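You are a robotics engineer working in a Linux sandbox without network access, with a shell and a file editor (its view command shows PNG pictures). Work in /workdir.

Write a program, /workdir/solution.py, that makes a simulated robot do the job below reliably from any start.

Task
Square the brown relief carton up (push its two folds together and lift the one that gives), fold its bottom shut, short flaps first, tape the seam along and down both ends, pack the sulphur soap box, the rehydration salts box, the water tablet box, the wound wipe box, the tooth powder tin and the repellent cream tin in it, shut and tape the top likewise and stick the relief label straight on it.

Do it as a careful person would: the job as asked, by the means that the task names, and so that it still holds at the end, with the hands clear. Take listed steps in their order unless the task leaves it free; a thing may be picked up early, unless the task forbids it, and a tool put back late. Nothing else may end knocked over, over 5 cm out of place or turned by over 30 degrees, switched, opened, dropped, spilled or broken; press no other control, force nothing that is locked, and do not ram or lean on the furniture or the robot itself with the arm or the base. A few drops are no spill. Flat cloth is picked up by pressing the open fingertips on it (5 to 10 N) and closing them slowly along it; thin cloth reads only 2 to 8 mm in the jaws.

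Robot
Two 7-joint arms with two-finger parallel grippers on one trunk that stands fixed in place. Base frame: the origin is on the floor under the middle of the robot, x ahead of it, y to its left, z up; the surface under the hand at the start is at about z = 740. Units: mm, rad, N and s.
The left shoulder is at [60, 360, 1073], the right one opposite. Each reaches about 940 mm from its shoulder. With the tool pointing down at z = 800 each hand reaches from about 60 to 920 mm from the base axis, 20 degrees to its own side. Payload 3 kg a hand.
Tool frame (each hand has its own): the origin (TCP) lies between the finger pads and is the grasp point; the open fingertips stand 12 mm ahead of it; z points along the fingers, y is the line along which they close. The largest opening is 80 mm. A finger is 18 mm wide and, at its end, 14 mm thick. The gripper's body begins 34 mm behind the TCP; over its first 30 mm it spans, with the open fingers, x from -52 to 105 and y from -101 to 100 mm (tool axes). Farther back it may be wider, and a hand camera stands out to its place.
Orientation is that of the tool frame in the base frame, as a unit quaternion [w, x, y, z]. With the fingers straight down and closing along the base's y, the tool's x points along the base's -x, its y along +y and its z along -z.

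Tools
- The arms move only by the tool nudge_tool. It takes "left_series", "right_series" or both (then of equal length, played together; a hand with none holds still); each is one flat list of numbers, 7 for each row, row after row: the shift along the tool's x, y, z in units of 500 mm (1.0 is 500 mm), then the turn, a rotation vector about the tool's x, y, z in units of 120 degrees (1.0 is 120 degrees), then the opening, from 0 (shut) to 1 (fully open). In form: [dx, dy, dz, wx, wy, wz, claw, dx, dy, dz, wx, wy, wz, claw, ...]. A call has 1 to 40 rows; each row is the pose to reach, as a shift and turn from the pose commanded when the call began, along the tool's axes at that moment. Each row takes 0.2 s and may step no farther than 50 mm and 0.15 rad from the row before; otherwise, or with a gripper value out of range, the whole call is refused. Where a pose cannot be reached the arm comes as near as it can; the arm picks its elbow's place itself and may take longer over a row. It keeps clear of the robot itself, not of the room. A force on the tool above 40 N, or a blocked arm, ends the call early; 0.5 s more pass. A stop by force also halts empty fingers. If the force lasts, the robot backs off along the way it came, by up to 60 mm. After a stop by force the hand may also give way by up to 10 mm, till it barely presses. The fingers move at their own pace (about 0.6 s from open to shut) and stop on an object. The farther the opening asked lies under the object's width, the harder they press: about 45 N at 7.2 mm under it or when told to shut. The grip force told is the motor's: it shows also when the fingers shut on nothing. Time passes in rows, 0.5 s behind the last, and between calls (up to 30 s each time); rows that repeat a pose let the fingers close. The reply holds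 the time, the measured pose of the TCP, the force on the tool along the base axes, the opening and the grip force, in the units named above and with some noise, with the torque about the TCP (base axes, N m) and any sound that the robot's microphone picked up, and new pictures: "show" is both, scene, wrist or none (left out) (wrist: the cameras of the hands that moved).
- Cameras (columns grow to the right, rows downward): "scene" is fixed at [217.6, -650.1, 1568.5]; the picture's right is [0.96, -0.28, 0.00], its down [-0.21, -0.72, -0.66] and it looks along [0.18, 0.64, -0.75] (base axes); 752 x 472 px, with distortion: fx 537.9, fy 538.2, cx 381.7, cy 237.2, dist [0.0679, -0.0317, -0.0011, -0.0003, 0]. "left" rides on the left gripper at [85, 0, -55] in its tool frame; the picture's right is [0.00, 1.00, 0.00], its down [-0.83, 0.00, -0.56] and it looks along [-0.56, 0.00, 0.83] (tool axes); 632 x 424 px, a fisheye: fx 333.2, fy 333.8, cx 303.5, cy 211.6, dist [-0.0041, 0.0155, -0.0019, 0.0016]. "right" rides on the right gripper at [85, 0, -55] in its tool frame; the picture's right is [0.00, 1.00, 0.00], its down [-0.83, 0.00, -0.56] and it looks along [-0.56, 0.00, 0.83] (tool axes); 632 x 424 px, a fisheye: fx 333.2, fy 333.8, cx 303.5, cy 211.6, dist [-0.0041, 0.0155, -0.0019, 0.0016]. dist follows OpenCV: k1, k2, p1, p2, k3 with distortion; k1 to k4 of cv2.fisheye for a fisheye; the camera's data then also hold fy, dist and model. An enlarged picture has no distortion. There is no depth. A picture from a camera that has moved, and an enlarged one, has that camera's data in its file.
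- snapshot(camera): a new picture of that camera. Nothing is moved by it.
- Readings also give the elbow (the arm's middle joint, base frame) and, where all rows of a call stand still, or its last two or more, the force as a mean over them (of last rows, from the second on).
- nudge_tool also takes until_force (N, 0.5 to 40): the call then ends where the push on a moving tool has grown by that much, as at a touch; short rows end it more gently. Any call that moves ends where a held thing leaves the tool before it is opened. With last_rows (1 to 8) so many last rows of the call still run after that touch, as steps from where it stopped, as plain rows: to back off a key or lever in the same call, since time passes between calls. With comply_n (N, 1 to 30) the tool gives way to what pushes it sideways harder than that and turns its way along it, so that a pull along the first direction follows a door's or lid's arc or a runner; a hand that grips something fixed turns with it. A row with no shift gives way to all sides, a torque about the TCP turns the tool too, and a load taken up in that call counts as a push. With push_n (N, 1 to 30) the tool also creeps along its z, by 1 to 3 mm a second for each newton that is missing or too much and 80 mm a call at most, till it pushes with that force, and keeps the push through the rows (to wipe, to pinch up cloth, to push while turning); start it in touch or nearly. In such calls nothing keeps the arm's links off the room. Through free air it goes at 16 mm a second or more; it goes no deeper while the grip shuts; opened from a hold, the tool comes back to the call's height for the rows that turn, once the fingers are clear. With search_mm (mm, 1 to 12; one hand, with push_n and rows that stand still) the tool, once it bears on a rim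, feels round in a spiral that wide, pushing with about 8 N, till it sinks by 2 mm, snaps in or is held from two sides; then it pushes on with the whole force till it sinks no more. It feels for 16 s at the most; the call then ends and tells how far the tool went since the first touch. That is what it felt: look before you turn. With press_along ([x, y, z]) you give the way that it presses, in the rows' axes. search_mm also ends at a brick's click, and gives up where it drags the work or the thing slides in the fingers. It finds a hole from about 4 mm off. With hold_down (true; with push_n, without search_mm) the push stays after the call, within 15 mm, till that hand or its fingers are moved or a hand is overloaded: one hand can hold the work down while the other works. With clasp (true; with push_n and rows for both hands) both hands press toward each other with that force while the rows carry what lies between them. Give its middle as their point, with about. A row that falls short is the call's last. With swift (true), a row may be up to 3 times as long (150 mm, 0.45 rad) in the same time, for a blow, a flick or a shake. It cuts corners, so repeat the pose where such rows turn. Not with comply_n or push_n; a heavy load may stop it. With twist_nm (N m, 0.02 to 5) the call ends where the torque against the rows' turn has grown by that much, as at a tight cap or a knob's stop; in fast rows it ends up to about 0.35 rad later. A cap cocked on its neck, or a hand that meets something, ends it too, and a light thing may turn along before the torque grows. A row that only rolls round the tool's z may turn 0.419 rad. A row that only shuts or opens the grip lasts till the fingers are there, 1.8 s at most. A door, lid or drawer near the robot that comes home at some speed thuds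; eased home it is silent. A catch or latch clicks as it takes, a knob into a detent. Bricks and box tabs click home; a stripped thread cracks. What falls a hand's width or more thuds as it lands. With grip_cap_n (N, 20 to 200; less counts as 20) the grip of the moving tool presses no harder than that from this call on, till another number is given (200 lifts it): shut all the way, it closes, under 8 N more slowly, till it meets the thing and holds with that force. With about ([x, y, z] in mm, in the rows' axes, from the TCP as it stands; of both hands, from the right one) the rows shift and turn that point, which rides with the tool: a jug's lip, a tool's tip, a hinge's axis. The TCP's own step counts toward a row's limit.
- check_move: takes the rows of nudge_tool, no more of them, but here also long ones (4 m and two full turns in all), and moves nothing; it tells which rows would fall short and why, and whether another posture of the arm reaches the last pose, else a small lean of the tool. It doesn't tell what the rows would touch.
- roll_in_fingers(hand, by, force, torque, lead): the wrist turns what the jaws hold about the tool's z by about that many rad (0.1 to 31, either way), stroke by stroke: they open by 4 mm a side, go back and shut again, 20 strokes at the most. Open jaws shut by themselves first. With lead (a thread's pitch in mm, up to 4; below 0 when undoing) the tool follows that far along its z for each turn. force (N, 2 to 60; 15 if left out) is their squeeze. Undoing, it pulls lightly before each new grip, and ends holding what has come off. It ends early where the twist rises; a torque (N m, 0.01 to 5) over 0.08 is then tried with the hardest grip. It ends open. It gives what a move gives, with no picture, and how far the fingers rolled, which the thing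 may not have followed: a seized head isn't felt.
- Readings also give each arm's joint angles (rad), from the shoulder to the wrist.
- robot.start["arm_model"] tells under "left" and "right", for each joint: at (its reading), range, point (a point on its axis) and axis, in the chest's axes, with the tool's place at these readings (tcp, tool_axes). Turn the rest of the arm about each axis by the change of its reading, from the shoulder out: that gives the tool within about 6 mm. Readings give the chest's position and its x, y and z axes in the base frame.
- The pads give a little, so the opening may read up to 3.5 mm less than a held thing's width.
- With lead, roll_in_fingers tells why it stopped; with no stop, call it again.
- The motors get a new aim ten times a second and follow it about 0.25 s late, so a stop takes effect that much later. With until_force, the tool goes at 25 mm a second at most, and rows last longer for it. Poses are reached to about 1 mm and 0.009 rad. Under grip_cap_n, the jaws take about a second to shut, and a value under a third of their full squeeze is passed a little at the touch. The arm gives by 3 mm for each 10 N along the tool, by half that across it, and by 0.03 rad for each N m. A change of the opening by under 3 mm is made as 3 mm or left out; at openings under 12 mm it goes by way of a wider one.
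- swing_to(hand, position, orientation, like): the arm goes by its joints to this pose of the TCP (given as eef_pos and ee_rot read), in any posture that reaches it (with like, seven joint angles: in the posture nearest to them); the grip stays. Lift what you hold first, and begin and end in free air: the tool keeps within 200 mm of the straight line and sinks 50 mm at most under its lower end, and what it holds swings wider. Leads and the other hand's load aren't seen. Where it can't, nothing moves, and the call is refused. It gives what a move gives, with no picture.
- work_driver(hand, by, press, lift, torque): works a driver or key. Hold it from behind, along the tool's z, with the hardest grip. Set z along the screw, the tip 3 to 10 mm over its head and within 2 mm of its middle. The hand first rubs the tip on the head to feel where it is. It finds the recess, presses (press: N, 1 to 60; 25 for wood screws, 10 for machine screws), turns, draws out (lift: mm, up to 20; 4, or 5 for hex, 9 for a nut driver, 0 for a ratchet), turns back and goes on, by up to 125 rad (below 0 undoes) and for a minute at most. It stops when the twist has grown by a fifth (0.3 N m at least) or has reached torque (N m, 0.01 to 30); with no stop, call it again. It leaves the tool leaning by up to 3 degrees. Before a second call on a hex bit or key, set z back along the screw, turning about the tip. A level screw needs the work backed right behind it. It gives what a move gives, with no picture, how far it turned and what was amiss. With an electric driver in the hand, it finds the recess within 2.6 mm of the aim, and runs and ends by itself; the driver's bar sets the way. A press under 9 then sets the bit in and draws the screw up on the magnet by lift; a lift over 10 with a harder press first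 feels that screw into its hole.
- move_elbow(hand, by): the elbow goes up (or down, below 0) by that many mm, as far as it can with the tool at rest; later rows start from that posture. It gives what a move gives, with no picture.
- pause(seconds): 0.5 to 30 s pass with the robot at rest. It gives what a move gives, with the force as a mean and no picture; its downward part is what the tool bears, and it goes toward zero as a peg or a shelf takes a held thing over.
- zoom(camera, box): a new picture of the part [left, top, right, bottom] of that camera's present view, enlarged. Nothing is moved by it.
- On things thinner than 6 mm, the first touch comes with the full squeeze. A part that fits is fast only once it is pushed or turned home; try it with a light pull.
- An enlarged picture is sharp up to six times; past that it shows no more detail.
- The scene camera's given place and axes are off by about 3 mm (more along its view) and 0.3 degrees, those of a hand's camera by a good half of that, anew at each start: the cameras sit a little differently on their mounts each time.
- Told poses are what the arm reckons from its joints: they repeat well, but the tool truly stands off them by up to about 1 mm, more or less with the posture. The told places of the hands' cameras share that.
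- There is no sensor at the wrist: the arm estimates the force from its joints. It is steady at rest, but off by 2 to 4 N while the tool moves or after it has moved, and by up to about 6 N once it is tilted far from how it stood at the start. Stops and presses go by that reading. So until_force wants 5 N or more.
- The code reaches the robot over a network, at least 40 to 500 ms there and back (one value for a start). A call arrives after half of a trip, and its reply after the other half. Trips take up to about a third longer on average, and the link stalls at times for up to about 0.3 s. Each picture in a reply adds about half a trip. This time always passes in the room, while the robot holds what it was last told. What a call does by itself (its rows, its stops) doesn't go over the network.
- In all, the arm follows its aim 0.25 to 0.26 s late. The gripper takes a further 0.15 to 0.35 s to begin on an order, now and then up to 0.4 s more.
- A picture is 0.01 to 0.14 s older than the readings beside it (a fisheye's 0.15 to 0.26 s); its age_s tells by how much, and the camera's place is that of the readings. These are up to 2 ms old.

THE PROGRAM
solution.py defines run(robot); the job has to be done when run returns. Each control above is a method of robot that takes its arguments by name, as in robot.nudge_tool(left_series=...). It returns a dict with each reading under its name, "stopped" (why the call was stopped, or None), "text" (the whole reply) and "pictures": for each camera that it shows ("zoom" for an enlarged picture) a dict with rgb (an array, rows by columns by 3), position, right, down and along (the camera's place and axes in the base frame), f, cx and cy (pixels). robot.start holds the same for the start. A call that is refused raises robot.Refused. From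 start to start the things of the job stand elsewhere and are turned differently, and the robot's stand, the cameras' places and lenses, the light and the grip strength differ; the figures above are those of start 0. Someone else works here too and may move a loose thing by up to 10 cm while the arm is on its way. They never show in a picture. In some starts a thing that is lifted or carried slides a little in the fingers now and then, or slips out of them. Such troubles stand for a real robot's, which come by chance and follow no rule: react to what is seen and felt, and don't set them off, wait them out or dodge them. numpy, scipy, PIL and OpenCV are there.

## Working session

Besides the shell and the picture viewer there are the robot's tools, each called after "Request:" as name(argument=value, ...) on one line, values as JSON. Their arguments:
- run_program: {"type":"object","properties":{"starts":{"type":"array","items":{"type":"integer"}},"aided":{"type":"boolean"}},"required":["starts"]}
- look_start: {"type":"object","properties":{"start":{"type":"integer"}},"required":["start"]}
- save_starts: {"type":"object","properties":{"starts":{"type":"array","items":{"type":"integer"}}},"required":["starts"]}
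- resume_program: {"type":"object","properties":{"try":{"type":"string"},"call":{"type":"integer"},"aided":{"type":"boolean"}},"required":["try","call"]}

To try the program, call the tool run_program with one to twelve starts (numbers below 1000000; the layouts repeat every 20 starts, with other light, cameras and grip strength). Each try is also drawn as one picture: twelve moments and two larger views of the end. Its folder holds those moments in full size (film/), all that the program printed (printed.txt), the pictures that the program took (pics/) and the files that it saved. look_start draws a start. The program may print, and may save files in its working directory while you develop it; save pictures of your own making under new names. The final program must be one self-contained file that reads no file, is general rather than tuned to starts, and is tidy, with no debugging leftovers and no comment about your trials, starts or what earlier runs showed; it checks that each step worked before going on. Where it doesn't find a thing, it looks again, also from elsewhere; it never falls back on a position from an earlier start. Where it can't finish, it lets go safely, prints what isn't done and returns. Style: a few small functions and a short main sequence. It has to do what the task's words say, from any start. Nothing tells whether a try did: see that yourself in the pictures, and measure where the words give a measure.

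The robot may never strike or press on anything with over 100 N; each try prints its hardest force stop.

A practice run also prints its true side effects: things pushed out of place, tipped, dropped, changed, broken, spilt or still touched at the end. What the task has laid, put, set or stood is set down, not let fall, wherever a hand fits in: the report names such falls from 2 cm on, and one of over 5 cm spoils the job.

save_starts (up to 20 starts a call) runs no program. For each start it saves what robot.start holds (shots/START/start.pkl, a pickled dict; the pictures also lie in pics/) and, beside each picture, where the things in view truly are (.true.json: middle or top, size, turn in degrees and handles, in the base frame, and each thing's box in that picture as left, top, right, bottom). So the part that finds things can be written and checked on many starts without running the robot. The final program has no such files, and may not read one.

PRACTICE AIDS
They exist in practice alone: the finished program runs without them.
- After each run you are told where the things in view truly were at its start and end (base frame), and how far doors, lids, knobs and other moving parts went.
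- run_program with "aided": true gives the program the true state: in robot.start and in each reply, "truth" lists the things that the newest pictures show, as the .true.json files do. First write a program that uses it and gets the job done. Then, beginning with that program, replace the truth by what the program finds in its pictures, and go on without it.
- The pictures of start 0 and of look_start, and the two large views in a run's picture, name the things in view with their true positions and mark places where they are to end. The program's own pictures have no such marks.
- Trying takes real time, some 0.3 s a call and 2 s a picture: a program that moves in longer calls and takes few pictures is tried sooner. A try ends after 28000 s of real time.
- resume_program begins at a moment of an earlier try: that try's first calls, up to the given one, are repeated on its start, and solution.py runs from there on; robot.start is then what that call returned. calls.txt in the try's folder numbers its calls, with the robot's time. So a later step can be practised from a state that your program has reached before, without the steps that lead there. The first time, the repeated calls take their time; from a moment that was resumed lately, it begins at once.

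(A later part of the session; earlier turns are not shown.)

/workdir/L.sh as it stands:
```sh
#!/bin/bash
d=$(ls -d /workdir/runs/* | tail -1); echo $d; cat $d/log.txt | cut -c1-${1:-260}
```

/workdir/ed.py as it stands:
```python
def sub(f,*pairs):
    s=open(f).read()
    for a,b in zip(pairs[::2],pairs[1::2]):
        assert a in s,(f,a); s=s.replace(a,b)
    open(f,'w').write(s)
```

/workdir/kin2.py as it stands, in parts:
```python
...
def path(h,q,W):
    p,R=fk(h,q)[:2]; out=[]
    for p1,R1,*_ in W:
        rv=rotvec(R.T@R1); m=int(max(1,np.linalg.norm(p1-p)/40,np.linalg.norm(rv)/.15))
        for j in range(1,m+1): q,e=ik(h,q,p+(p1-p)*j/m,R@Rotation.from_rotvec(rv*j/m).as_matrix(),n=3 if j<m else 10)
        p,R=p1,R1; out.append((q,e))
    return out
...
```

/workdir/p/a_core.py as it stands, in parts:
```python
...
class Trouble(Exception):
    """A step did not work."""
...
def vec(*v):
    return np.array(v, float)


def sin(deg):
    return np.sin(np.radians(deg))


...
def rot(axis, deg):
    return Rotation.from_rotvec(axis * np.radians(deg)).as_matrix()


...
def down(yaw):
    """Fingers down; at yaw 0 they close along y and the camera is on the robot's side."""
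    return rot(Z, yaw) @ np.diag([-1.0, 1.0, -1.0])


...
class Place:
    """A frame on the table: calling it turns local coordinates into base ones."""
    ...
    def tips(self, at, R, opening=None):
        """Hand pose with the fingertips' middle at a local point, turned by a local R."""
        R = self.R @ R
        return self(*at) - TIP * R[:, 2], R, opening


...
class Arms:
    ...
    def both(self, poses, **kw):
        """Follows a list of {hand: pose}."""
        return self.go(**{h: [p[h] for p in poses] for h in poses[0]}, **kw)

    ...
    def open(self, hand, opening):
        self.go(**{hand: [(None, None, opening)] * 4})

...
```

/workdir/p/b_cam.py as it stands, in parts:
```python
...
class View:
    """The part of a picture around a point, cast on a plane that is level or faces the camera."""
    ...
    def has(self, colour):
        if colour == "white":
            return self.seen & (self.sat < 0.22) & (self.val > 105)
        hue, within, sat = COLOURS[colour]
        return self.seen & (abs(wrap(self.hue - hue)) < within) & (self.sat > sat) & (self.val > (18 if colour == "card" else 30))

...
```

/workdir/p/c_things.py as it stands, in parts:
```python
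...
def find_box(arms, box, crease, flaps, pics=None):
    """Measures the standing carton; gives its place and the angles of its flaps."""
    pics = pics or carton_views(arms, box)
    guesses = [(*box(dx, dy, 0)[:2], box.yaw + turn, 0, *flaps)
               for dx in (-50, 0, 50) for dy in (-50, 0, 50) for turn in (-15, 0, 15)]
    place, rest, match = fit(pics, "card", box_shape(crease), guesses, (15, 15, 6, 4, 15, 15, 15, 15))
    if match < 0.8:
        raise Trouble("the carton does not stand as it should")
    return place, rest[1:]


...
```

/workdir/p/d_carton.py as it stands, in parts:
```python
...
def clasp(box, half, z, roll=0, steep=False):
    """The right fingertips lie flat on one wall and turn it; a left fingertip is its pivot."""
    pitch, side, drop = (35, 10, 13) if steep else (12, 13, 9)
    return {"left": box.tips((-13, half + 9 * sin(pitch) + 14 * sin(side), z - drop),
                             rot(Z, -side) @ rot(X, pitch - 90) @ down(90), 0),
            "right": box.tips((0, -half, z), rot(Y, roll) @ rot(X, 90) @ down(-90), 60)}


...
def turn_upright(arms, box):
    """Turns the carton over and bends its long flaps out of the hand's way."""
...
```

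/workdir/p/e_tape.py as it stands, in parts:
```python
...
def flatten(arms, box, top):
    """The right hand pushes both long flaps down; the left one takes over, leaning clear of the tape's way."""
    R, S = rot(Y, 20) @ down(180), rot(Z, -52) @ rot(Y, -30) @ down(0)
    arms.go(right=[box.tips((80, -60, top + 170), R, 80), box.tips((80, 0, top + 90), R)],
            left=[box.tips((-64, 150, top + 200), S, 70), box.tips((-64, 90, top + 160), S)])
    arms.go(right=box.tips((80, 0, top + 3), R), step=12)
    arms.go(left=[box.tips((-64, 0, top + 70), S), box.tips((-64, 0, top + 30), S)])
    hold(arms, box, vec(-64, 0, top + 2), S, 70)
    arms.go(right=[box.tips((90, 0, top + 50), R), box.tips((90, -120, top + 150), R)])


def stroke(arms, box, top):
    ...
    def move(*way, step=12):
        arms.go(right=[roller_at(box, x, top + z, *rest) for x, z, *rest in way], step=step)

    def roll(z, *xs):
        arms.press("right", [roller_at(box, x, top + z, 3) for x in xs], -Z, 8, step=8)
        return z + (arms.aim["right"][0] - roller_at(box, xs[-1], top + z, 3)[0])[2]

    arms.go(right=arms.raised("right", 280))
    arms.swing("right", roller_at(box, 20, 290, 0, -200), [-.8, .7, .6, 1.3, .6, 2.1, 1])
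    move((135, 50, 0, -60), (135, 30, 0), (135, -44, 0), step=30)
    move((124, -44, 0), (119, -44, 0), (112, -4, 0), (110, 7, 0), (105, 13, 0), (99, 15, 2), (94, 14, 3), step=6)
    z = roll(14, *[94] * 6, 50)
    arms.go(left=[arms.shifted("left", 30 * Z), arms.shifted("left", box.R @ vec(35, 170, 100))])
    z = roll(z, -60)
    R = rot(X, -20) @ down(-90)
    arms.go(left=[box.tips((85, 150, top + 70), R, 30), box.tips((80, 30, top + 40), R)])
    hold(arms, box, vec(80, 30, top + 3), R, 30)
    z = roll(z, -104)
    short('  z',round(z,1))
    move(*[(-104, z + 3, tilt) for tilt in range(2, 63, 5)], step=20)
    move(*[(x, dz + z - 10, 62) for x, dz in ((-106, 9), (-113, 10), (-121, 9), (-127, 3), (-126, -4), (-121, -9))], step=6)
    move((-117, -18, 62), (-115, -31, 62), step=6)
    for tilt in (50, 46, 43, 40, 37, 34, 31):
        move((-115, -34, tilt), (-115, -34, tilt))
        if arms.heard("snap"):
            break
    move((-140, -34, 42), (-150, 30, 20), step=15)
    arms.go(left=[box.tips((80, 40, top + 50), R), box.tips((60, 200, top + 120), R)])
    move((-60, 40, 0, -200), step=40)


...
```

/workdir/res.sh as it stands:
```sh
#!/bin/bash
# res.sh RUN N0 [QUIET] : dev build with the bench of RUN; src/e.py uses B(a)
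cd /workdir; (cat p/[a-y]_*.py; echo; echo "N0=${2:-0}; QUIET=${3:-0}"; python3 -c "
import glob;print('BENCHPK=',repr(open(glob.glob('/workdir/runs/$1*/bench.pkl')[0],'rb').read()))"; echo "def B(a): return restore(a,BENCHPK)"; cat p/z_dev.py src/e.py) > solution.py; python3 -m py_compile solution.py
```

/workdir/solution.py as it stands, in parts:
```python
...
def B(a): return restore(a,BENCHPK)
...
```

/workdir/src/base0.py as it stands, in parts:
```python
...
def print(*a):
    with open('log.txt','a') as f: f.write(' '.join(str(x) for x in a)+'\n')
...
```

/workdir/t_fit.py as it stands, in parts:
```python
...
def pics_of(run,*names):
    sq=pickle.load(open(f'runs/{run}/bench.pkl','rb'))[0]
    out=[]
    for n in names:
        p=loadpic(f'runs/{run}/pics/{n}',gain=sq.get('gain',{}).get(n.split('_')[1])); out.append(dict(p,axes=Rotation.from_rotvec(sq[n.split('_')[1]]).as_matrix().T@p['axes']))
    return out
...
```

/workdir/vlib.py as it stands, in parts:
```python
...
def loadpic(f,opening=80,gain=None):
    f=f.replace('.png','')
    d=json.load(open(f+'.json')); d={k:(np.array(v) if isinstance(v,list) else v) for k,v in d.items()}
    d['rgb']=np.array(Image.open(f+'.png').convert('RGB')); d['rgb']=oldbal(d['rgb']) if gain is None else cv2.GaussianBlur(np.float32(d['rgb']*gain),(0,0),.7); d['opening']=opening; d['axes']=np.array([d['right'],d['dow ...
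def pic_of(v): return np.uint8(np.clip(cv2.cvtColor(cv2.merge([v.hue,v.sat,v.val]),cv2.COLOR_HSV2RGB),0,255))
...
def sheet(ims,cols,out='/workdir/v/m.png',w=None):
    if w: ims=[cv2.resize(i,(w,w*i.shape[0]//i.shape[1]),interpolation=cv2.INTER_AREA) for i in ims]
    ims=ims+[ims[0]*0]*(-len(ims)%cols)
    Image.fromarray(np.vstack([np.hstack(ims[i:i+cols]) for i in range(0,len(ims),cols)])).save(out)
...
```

Request:
resume_program(try="093_start6", call=113)

```text
start 6: the program ran to its end; ended at 370 s after 4 calls; force stops 0; side effects: none; picture: runs/094_start6/film.png
truly, at the start (base frame, mm): brown relief carton middle [471.0, -220.0, 742.0], turned -70.0 degrees; sulphur soap box middle [389.0, 59.0, 754.0], turned 168.0 degrees; brown relief carton inside top [434.0, -234.0, 838.0], turned -70.0 degrees; rehydration salts box middle [509.0, 73.0, 756.0], turned 154.0 degrees; water tablet box middle [388.0, 179.0, 752.0], turned -61.0 degrees; wound wipe box middle [517.0, -34.0, 755.0], turned 74.0 degrees; tooth powder tin middle [718.0, 177.0, 757.0], turned 107.0 degrees; repellent cream tin middle [639.0, 122.0, 754.0], turned -61.0 degrees; relief label middle [639.0, 7.0, 815.0], turned -103.0 degrees; label feeder middle [666.0, 1.0, 777.0], turned -103.0 degrees; brown relief carton left wall middle [466.0, -206.0, 749.0], turned to 2.0 degrees (shut 90.0, open 0.0); brown relief carton left top flap middle [551.0, -176.0, 749.0], turned to 0.0 degrees (shut 90.0, open 0.0); brown relief carton front top flap middle [559.0, -189.0, 742.0], turned to 0.0 degrees (shut 90.0, open 0.0); brown relief carton left bottom flap middle [381.0, -237.0, 749.0], turned to 0.0 degrees (shut 90.0, open 0.0); brown relief carton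 front bottom flap middle [383.0, -252.0, 742.0], turned to 0.0 degrees (shut 90.0, open 0.0); brown relief carton back wall middle [535.0, -399.0, 752.0], turned to 178.0 degrees (shut 90.0, open 0.0)
truly, at the end (base frame, mm): brown relief carton middle [406.0, -192.0, 881.0], turned -146.0 degrees; sulphur soap box middle [389.0, 59.0, 754.0], turned 168.0 degrees; brown relief carton inside top [461.0, -272.0, 921.0], turned -146.0 degrees; rehydration salts box middle [509.0, 73.0, 756.0], turned 154.0 degrees; water tablet box middle [388.0, 179.0, 752.0], turned -61.0 degrees; wound wipe box middle [517.0, -34.0, 755.0], turned 74.0 degrees; tooth powder tin middle [718.0, 177.0, 757.0], turned 107.0 degrees; repellent cream tin middle [639.0, 122.0, 754.0], turned -61.0 degrees; relief label middle [639.0, 7.0, 815.0], turned -103.0 degrees; brown relief carton back wall middle [515.0, -352.0, 881.0], turned to 90.2 degrees (shut 90.0, open 0.0); brown relief carton back bottom flap middle [488.0, -312.0, 927.0], turned to 90.1 degrees (shut 90.0, open 0.0); brown relief carton front bottom flap middle [433.0, -232.0, 927.0], turned to 90.2 degrees (shut 90.0, open 0.0); brown relief carton back top flap middle [514.0, -352.0, 788.0], turned to 0.9 degrees (shut 90.0, open 0.0); brown relief carton left bottom flap middle [513.0, -236.0, 923.0], turned to 90.0 degrees (shut 90.0, open 0.0); brown relief carton front top flap middle [407.0, -193.0, 788.0], turned to 1.5 degrees (shut 90.0, open 0.0); brown relief carton left wall middle [553.0, -209.0, 881.0], turned to 89.8 degrees (shut 90.0, open 0.0)
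truly, parts that move: brown relief carton left wall turns from 90 (shut) to 0 (open) degrees: 2 at the start, 2 to 133.6 on the way, 89.8 at the end; brown relief carton left top flap turns from 90 (shut) to 0 (open) degrees: 0 at the start, 0 to 0 on the way, 0 at the end; brown relief carton front top flap turns from 90 (shut) to 0 (open) degrees: 0 at the start, 0 to 2.4 on the way, 1.5 at the end; brown relief carton left bottom flap turns from 90 (shut) to 0 (open) degrees: 0 at the start, 0 to 146.3 on the way, 90 at the end; brown relief carton front bottom flap turns from 90 (shut) to 0 (open) degrees: 0 at the start, 0 to 90.3 on the way, 90.2 at the end; brown relief carton back wall turns from 90 (shut) to 0 (open) degrees: 178 at the start, 46.4 to 178 on the way, 90.2 at the end; brown relief carton back bottom flap turns from 90 (shut) to 0 (open) degrees: 0 at the start, 0 to 90.3 on the way, 90.1 at the end; brown relief carton back top flap turns from 90 (shut) to 0 (open) degrees: 0 at the start, 0 to 1.4 on the way, 0.9 at the end
```

```bash
cd /workdir && ./L.sh 210 | tail -48
```

```text
/workdir/runs/094_start6
  J [0.44, 0.25, 0.19, 1.55, 0.26, 1.23, -1.27] [-0.88, -0.82, 0.18, 2.51, 0.41, 1.58, -2.04] [196.1, 279.0, 1358.9] [-39.9, -216.0, 1349.0]
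114[362]S l[346,-126,1083] F[-2,-1,5] q[0.5,-0.2,0.5,2.4,2.8,0.6,0.4] 
115[366]S r[561,-418,1090] F[-1,-2,1] q[0.0,0.7,-0.6,1.4,1.1,2.6,-2.6] 
116[370] l[362,-146,939] F[-2,0,3] w0.0 q[-1.9,-0.2,2.8,2.4,2.9,0.9,0.2] r[546,-396,935] F[0,-4,1] q[0.0,0.9,-0.6,1.5,1.0,2.4,-2.8] 
   116 TEXT ['left hand out of reach, approached as far as the arm can: row 5 (row 5: joint 3, 5 at its end (1 is at the shoulder); short by 10.0 mm and 0.017 rad)']
TROUBLE 116 a pose was out of reach []
```

```bash
cd /workdir && python3 - <<'E'
from ed import sub
sub('p/d_carton.py','''    pitch, side, drop = (35, 10, 13) if steep else (12, 13, 9)
    return {"left": box.tips((-13, half + 9 * sin(pitch) + 14 * sin(side), z - drop),
                             rot(Z, -side) @ rot(X, pitch - 90) @ down(90), 0),
''','''    pitch, side, drop = (35, 25, 5) if steep else (12, 30, 0)
    R = rot(Z, -side) @ rot(X, pitch - 90) @ down(90)
    return {"left": box.tips(vec(0, half, z - drop) - R @ vec(9, -54, 0), R, 80),
''')
sub('p/c_things.py','''    if match < 0.8:
        raise Trouble("the carton does''','''    if match < 0.7:
        raise Trouble("the carton does''')
sub('p/e_tape.py','''left=[box.tips((-64, 150, top + 200), S, 70), box.tips((-64, 90, top + 160), S)])''','''left=[box.tips((-64, 190, top + 200), S, 70), box.tips((-64, 160, top + 60), S)])''',
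'''[box.tips((-64, 0, top + 70), S), box.tips((-64, 0, top + 30), S)]''','''[box.tips((-64, 90, top + 30), S), box.tips((-64, 0, top + 25), S)]''',
'''(135, -44, 0), step=30)
    move((124, -44, 0), (119, -44, 0),''','''(135, -48, 0), step=30)
    move((124, -48, 0), (119, -48, 0),''',
'''        move((-115, -34, tilt), (-115, -34, tilt))''','''        move((-115, -40, tilt), (-115, -40, tilt))''','''move((-140, -34, 42),''','''move((-140, -40, 42),''',
'''for tilt in (50, 46, 43''','''for tilt in (52, 47, 43''')
E
cat > src/e.py <<'E'
def main(a):
    b=B(a); box=Place(459,-271,34.8)
    box=turn_upright(a,box)
E
./res.sh 093_start6 113 0
```

```text
(no output)
```

Request:
resume_program(try="093_start6", call=113)

```text
start 6: the program ran to its end; ended at 433 s after 19 calls; force stops 0; side effects: none; picture: runs/095_start6/film.png
truly, at the start (base frame, mm): brown relief carton middle [471.0, -220.0, 742.0], turned -70.0 degrees; sulphur soap box middle [389.0, 59.0, 754.0], turned 168.0 degrees; brown relief carton inside top [434.0, -234.0, 838.0], turned -70.0 degrees; rehydration salts box middle [509.0, 73.0, 756.0], turned 154.0 degrees; water tablet box middle [388.0, 179.0, 752.0], turned -61.0 degrees; wound wipe box middle [517.0, -34.0, 755.0], turned 74.0 degrees; tooth powder tin middle [718.0, 177.0, 757.0], turned 107.0 degrees; repellent cream tin middle [639.0, 122.0, 754.0], turned -61.0 degrees; relief label middle [639.0, 7.0, 815.0], turned -103.0 degrees; label feeder middle [666.0, 1.0, 777.0], turned -103.0 degrees; brown relief carton left wall middle [466.0, -206.0, 749.0], turned to 2.0 degrees (shut 90.0, open 0.0); brown relief carton left top flap middle [551.0, -176.0, 749.0], turned to 0.0 degrees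 (shut 90.0, open 0.0); brown relief carton front top flap middle [559.0, -189.0, 742.0], turned to 0.0 degrees (shut 90.0, open 0.0); brown relief carton left bottom flap middle [381.0, -237.0, 749.0], turned to 0.0 degrees (shut 90.0, open 0.0); brown relief carton front bottom flap middle [383.0, -252.0, 742.0], turned to 0.0 degrees (shut 90.0, open 0.0); brown relief carton back wall middle [535.0, -399.0, 752.0], turned to 178.0 degrees (shut 90.0, open 0.0)
truly, at the end (base frame, mm): brown relief carton middle [403.0, -193.0, 787.0], turned 35.0 degrees; sulphur soap box middle [389.0, 59.0, 754.0], turned 168.0 degrees; brown relief carton inside top [458.0, -273.0, 748.0], turned 35.0 degrees; rehydration salts box middle [509.0, 73.0, 756.0], turned 154.0 degrees; water tablet box middle [388.0, 179.0, 752.0], turned -61.0 degrees; wound wipe box middle [517.0, -34.0, 755.0], turned 74.0 degrees; tooth powder tin middle [718.0, 177.0, 757.0], turned 107.0 degrees; repellent cream tin middle [639.0, 122.0, 754.0], turned -61.0 degrees; relief label middle [639.0, 7.0, 815.0], turned -103.0 degrees; brown relief carton front top flap middle [380.0, -159.0, 858.0], turned to -59.0 degrees (shut 90.0, open 0.0); brown relief carton back top flap middle [537.0, -386.0, 858.0], turned to -59.0 degrees (shut 90.0, open 0.0); brown relief carton left top flap middle [366.0, -336.0, 877.0], turned to 0.0 degrees (shut 90.0, open 0.0); brown relief carton right top flap middle [551.0, -209.0, 877.0], turned to -0.0 degrees (shut 90.0, open 0.0)
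truly, parts that move: brown relief carton left wall turns from 90 (shut) to 0 (open) degrees: 2 at the start, 2 to 89.8 on the way, 89.8 at the end; brown relief carton left top flap turns from 90 (shut) to 0 (open) degrees: 0 at the start, 0 to 0 on the way, 0 at the end; brown relief carton front top flap turns from 90 (shut) to 0 (open) degrees: 0 at the start, -98.7 to 1.7 on the way, -59 at the end; brown relief carton left bottom flap turns from 90 (shut) to 0 (open) degrees: 0 at the start, 0 to 90 on the way, 89.9 at the end; brown relief carton front bottom flap turns from 90 (shut) to 0 (open) degrees: 0 at the start, 0 to 90.2 on the way, 90.1 at the end; brown relief carton back wall turns from 90 (shut) to 0 (open) degrees: 178 at the start, 90.2 to 178 on the way, 90.2 at the end; brown relief carton right bottom flap turns from 90 (shut) to 0 (open) degrees: 90 at the start, 89.9 to 90 on the way, 89.9 at the end; brown relief carton right wall turns from 90 (shut) to 0 (open) degrees: 89.8 at the start, 89.8 to 89.8 on the way, 89.8 at the end
```

```bash
cd /workdir && ./L.sh 210 | tail -48
```

```text
/workdir/runs/095_start6
> turn_upright @113
> tumble @113
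114[362]S l[309,-124,1084] F[-2,-2,3] q[0.8,-0.2,0.2,2.5,2.4,0.7,0.6] 
115[365]S r[561,-418,1090] F[1,-6,1] q[0.0,0.7,-0.6,1.4,1.1,2.6,-2.6] 
116[367] l[332,-158,850] F[-2,-1,5] q[0.8,0.5,0.1,2.4,2.5,1.1,0.1] r[538,-385,857] F[-1,-3,0] q[0.0,1.1,-0.5,1.5,1.0,2.3,-2.9] 
117[370] l[348,-184,851] F[-12,11,6] q[0.8,0.5,0.1,2.3,2.5,1.0,0.2] r[522,-361,857] F[9,-16,0] q[0.1,1.0,-0.5,1.6,1.0,2.3,-2.9] 
118[375] l[349,-183,927] F[-11,11,3] q[0.8,0.3,0.1,2.3,2.5,0.9,0.3] r[521,-361,935] F[10,-17,-1] q[0.4,1.0,-0.9,1.7,1.1,2.5,-1.1] 
119[380] l[348,-186,852] F[-9,12,3] q[0.9,0.5,0.1,2.1,2.5,0.4,0.3] r[521,-360,860] F[6,-16,2] q[0.4,1.3,-1.0,1.6,1.2,2.6,0.0] 
120[382] l[350,-187,809] F[-8,11,16] q[1.0,0.6,0.1,2.1,2.6,0.5,0.2] r[522,-362,812] F[13,-16,6] q[0.4,1.4,-0.9,1.5,1.3,2.5,0.0] 
121[384] l[336,-170,806] F[-1,-2,3] q[1.0,0.5,0.1,2.1,2.6,0.5,0.2] r[532,-377,812] F[-1,-3,1] q[0.3,1.4,-0.9,1.4,1.3,2.6,0.0] 
122[386] l[308,-128,1084] F[-2,1,2] q[0.9,-0.2,0.2,2.4,1.8,0.2,1.3] r[562,-418,1090] F[1,-4,0] q[0.3,1.0,-1.1,1.4,1.3,2.9,0.4] 
123[390]S r[459,-496,1226] F[0,-2,-3] q[0.3,-0.5,-0.6,2.1,-0.0,1.5,-1.8] 
124[393]S l[330,-87,1226] F[-1,0,2] q[0.7,-0.3,0.3,2.0,0.1,1.1,0.0] 
125[394] l[331,-88,1227] F[-1,0,1] q[0.7,-0.3,0.3,2.0,0.1,1.1,0.0] r[459,-496,1228] F[-2,-1,-2] q[0.3,-0.5,-0.6,2.1,-0.0,1.5,-1.8] 
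126[395] l[331,-88,1227] F[-1,0,1] q[0.7,-0.3,0.3,2.0,0.1,1.1,0.0] r[459,-496,1228] F[-2,-1,-2] q[0.3,-0.5,-0.6,2.1,-0.0,1.5,-1.8] 
  fit@126 carton (459,-272,34.9) [0, 2, 0, 3, 1] 0.98 | 
127[398] l[414,-209,969] F[-1,1,1] q[0.7,0.4,0.3,1.8,-0.2,0.8,0.2] r[503,-337,968] F[0,-1,2] q[0.6,-0.1,-0.5,2.5,0.1,0.9,-2.2] 
128[402] l[369,-145,838] F[-2,1,6] q[0.7,0.5,0.3,2.2,-0.3,0.4,0.3] r[548,-402,838] F[4,-2,4] q[0.4,0.3,-0.5,2.4,0.4,0.6,-2.6] 
130[430] l[383,-165,1002] F[0,0,0] q[0.6,0.2,0.4,2.0,-0.1,0.8,0.1] r[533,-380,1001] F[0,-2,-3] q[0.5,-0.1,-0.5,2.3,0.1,1.0,-2.3] 
131[432] l[331,-88,1227] F[-1,-1,0] q[0.6,-0.3,0.4,2.0,0.1,1.1,-0.0] r[459,-496,1227] F[1,-2,0] q[0.3,-0.5,-0.6,2.1,-0.0,1.5,-1.8] 
132[433] l[330,-88,1228] F[-1,0,0] q[0.6,-0.3,0.4,2.0,0.1,1.1,-0.0] r[459,-496,1228] F[1,-2,1] q[0.3,-0.5,-0.6,2.1,-0.0,1.5,-1.8] 
  fit@132 carton (458,-272,35.7) [1, -60, 1, -62, 1] 0.98 | 
```

```bash
cd /workdir && cat vlib.py | head -40; grep -n "fit@.*carton" runs/093_start1/short.txt | cut -c1-60; ls runs/093_start1/pics | grep png | tr '\n' ' ' | cut -c1-900
```

```text
import json,glob,os,time
from PIL import Image
for f in sorted(glob.glob('/workdir/p/[a-y]_*.py')): exec(open(f).read())
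def oldbal(rgb):
    rgb=cv2.GaussianBlur(np.float32(rgb),(0,0),.7); hue,sat,val=cv2.split(cv2.cvtColor(rgb,cv2.COLOR_RGB2HSV))
    return rgb*np.float32(BENCH/np.median(rgb[(abs(hue-197)<22)&(sat>.1)&(val>35)],axis=0))
def loadpic(f,opening=80,gain=None):
    f=f.replace('.png','')
    d=json.load(open(f+'.json')); d={k:(np.array(v) if isinstance(v,list) else v) for k,v in d.items()}
    d['rgb']=np.array(Image.open(f+'.png').convert('RGB')); d['rgb']=oldbal(d['rgb']) if gain is None else cv2.GaussianBlur(np.float32(d['rgb']*gain),(0,0),.7); d['opening']=opening; d['axes']=np.array([d['right'],d['down'],d['along']]); return d
def pic_of(v): return np.uint8(np.clip(cv2.cvtColor(cv2.merge([v.hue,v.sat,v.val]),cv2.COLOR_HSV2RGB),0,255))
def overlay(v,solids=None,score=None):
    im=pic_of(v)
    if score is not None: im=np.uint8(im*.6+np.dstack([np.clip(-score,0,1)*0,np.clip(score,0,1),np.clip(-score,0,1)*.5])*100)
    if solids is not None:
        c,_=cv2.findContours(v.cover(solids),cv2.RETR_LIST,cv2.CHAIN_APPROX_NONE); cv2.drawContours(im,c,-1,(255,0,255),1)
    return im
def sheet(ims,cols,out='/workdir/v/m.png',w=None):
    if w: ims=[cv2.resize(i,(w,w*i.shape[0]//i.shape[1]),interpolation=cv2.INTER_AREA) for i in ims]
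    ims=ims+[ims[0]*0]*(-len(ims)%cols)
    Image.fromarray(np.vstack([np.hstack(ims[i:i+cols]) for i in range(0,len(ims),cols)])).save(out)
def sv(s):
    d=f'/workdir/runs/007_start{s}' if s<10 else f'/workdir/runs/034_start{s}'
    return loadpic(d+'/pics/002_left'),loadpic(d+'/pics/002_right')
3:  fit@8 carton (436,-174,21.6)  0.97 | C[435,-172,742] y-6
19:  fit@22 carton (437,-174,21.3)  0.97 | C[435,-172,742] y
20:  fit@27 carton (392,-245,0.1)  0.96 | C[390,-242,742] y-
22:  fit@36 carton (391,-308,0.1) [80] 0.98 | C[391,-307,742
24:  fit@48 carton (468,-268,89.2) [0, -2, 0, 1, 4] 0.95 | C
26:  fit@53 carton (467,-268,89.1) [0, 0, 97, 1, 96] 0.96 | 
28:  fit@61 carton (466,-271,33.5) [0, -1, 99, 0, 98] 0.97 |
30:  fit@67 carton (466,-269,34.0) [0, 54, 96, 55, 101] 0.93
32:  fit@78 carton (466,-269,34.0) [0, 92, 91, 92, 90] 0.82 
46:  fit@113 carton (466,-269,34.0) [0, 101, 94, 85, 93] 0.9
52:  fit@126 carton (466,-269,34.2) [1, 2, 0, 1, 1] 0.98 | C
53:  fit@132 carton (465,-268,34.5) [1, -62, 0, -61, 1] 0.99
75:  fit@205 carton (464,-265,34.7) [0, -62, 0, -61, 1] 0.88
78:  fit@221 carton (463,-263,36.5) [1, 51, 96, 54, 97] 0.95
80:  fit@232 carton (462,-265,36.4) [0, 93, 98, 93, 99] 0.80
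94:  fit@267 carton (464,-264,37.3) [1, 93, 92, 92, 93] 0.97
99:  fit@272 carton (448,-258,-18.6) [0, 97, 107, 97, 95] 0.
000_left.png 000_right.png 000_scene.png 004_left.png 004_right.png 008_left.png 008_right.png 011_left.png 011_right.png 014_right.png 016_right.png 027_scene.png 029_right.png 037_right.png 050_left.png 050_right.png 065_left.png 065_right.png 072_left.png 072_right.png 082_left.png 082_right.png 089_left.png 089_right.png 099_right.png 102_right.png 105_right.png 107_right.png 141_left.png 141_right.png 156_left.png 156_right.png 163_left.png 163_right.png 166_left.png 178_right.png 189_left.png 200_left.png 211_right.png 218_right.png 220_right.png 223_left.png 233_left.png 242_left.png 242_right.png 261_left.png 261_right.png 270_right.png 272_right.png 275_right.png 278_right.png 309_left.png 309_right.png 315_left.png 315_right.png 317_left.png 342_left.png 342_right.png 
```

```bash
cd /workdir && cat > t5.py <<'E'
exec(open('vlib.py').read()); import pickle
ims=[]
for s,box in ((1,Place(464,-265,34.7)),(5,Place(522,-128,34))):
    d=f'runs/093_start{s}'; sq=pickle.load(open(d+'/bench.pkl','rb'))[0]
    fs=sorted(glob.glob(d+'/pics/*_left.png')); both=[f for f in fs if os.path.exists(f.replace('left','right'))]
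    f=both[-5] if s==1 else both[-2]
    for h in ('left','right'):
        p=loadpic(f.replace('left',h),gain=sq['gain'][h]); v=View(p,box(0,0,30),130,level=True)
        ims.append(pic_of(v)); 
        im=pic_of(v)//2; im[v.has('orange')]=(255,255,255); ims.append(im)
        m=v.has('card')|v.has('orange')
        H,_,_=np.histogram2d(v.hue[m],v.sat[m],[np.arange(16,40,3),np.arange(.3,1.01,.1)])
        print(s,h); print((H/30).astype(int))
sheet(ims,4)
E
python3 t5.py
```

```text
1 left
[[   0    0    2    0    0    0    0]
 [   1    1    1    0    0    0    0]
 [   2    4    3    2    1    0    0]
 [   8    9   11   44   56   37    0]
 [  10  153   71   33    0    0    0]
 [  53 1099   79    0    0    0    0]
 [  30  612   61    0    0    0    0]]
1 right
[[  0   3   0   0   0   0   0]
 [ 37  22   5   4  38   0   0]
 [ 36  31  12  52  35   0   0]
 [ 17  37  22 150   3   0   0]
 [  3  54  27   3   0   0   0]
 [ 59 907 275   6   0   0   0]
 [ 22 202  66  16   2   0   0]]
5 left
[[   0    0    2    0    0    0    0]
 [   1    0    2    0    0    0    0]
 [   1    2    2    9    3    0    0]
 [   2    6   18   39   68   39    0]
 [   4    9   50   45   19    3    0]
 [  17  264  282    1    0    0    0]
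 [  75 1346   31    0    0    0    0]]
5 right
[[  0   1   0   0   0   0   0]
 [  2   1   1   3   2   0   0]
 [  8  27  11  31  27   0   0]
 [ 43  23  13 143  48   1   0]
 [ 30  31  31  48  16   0   0]
 [ 51 278 140  23   4   0   0]
 [267 492 163  23   6   3   0]]
```

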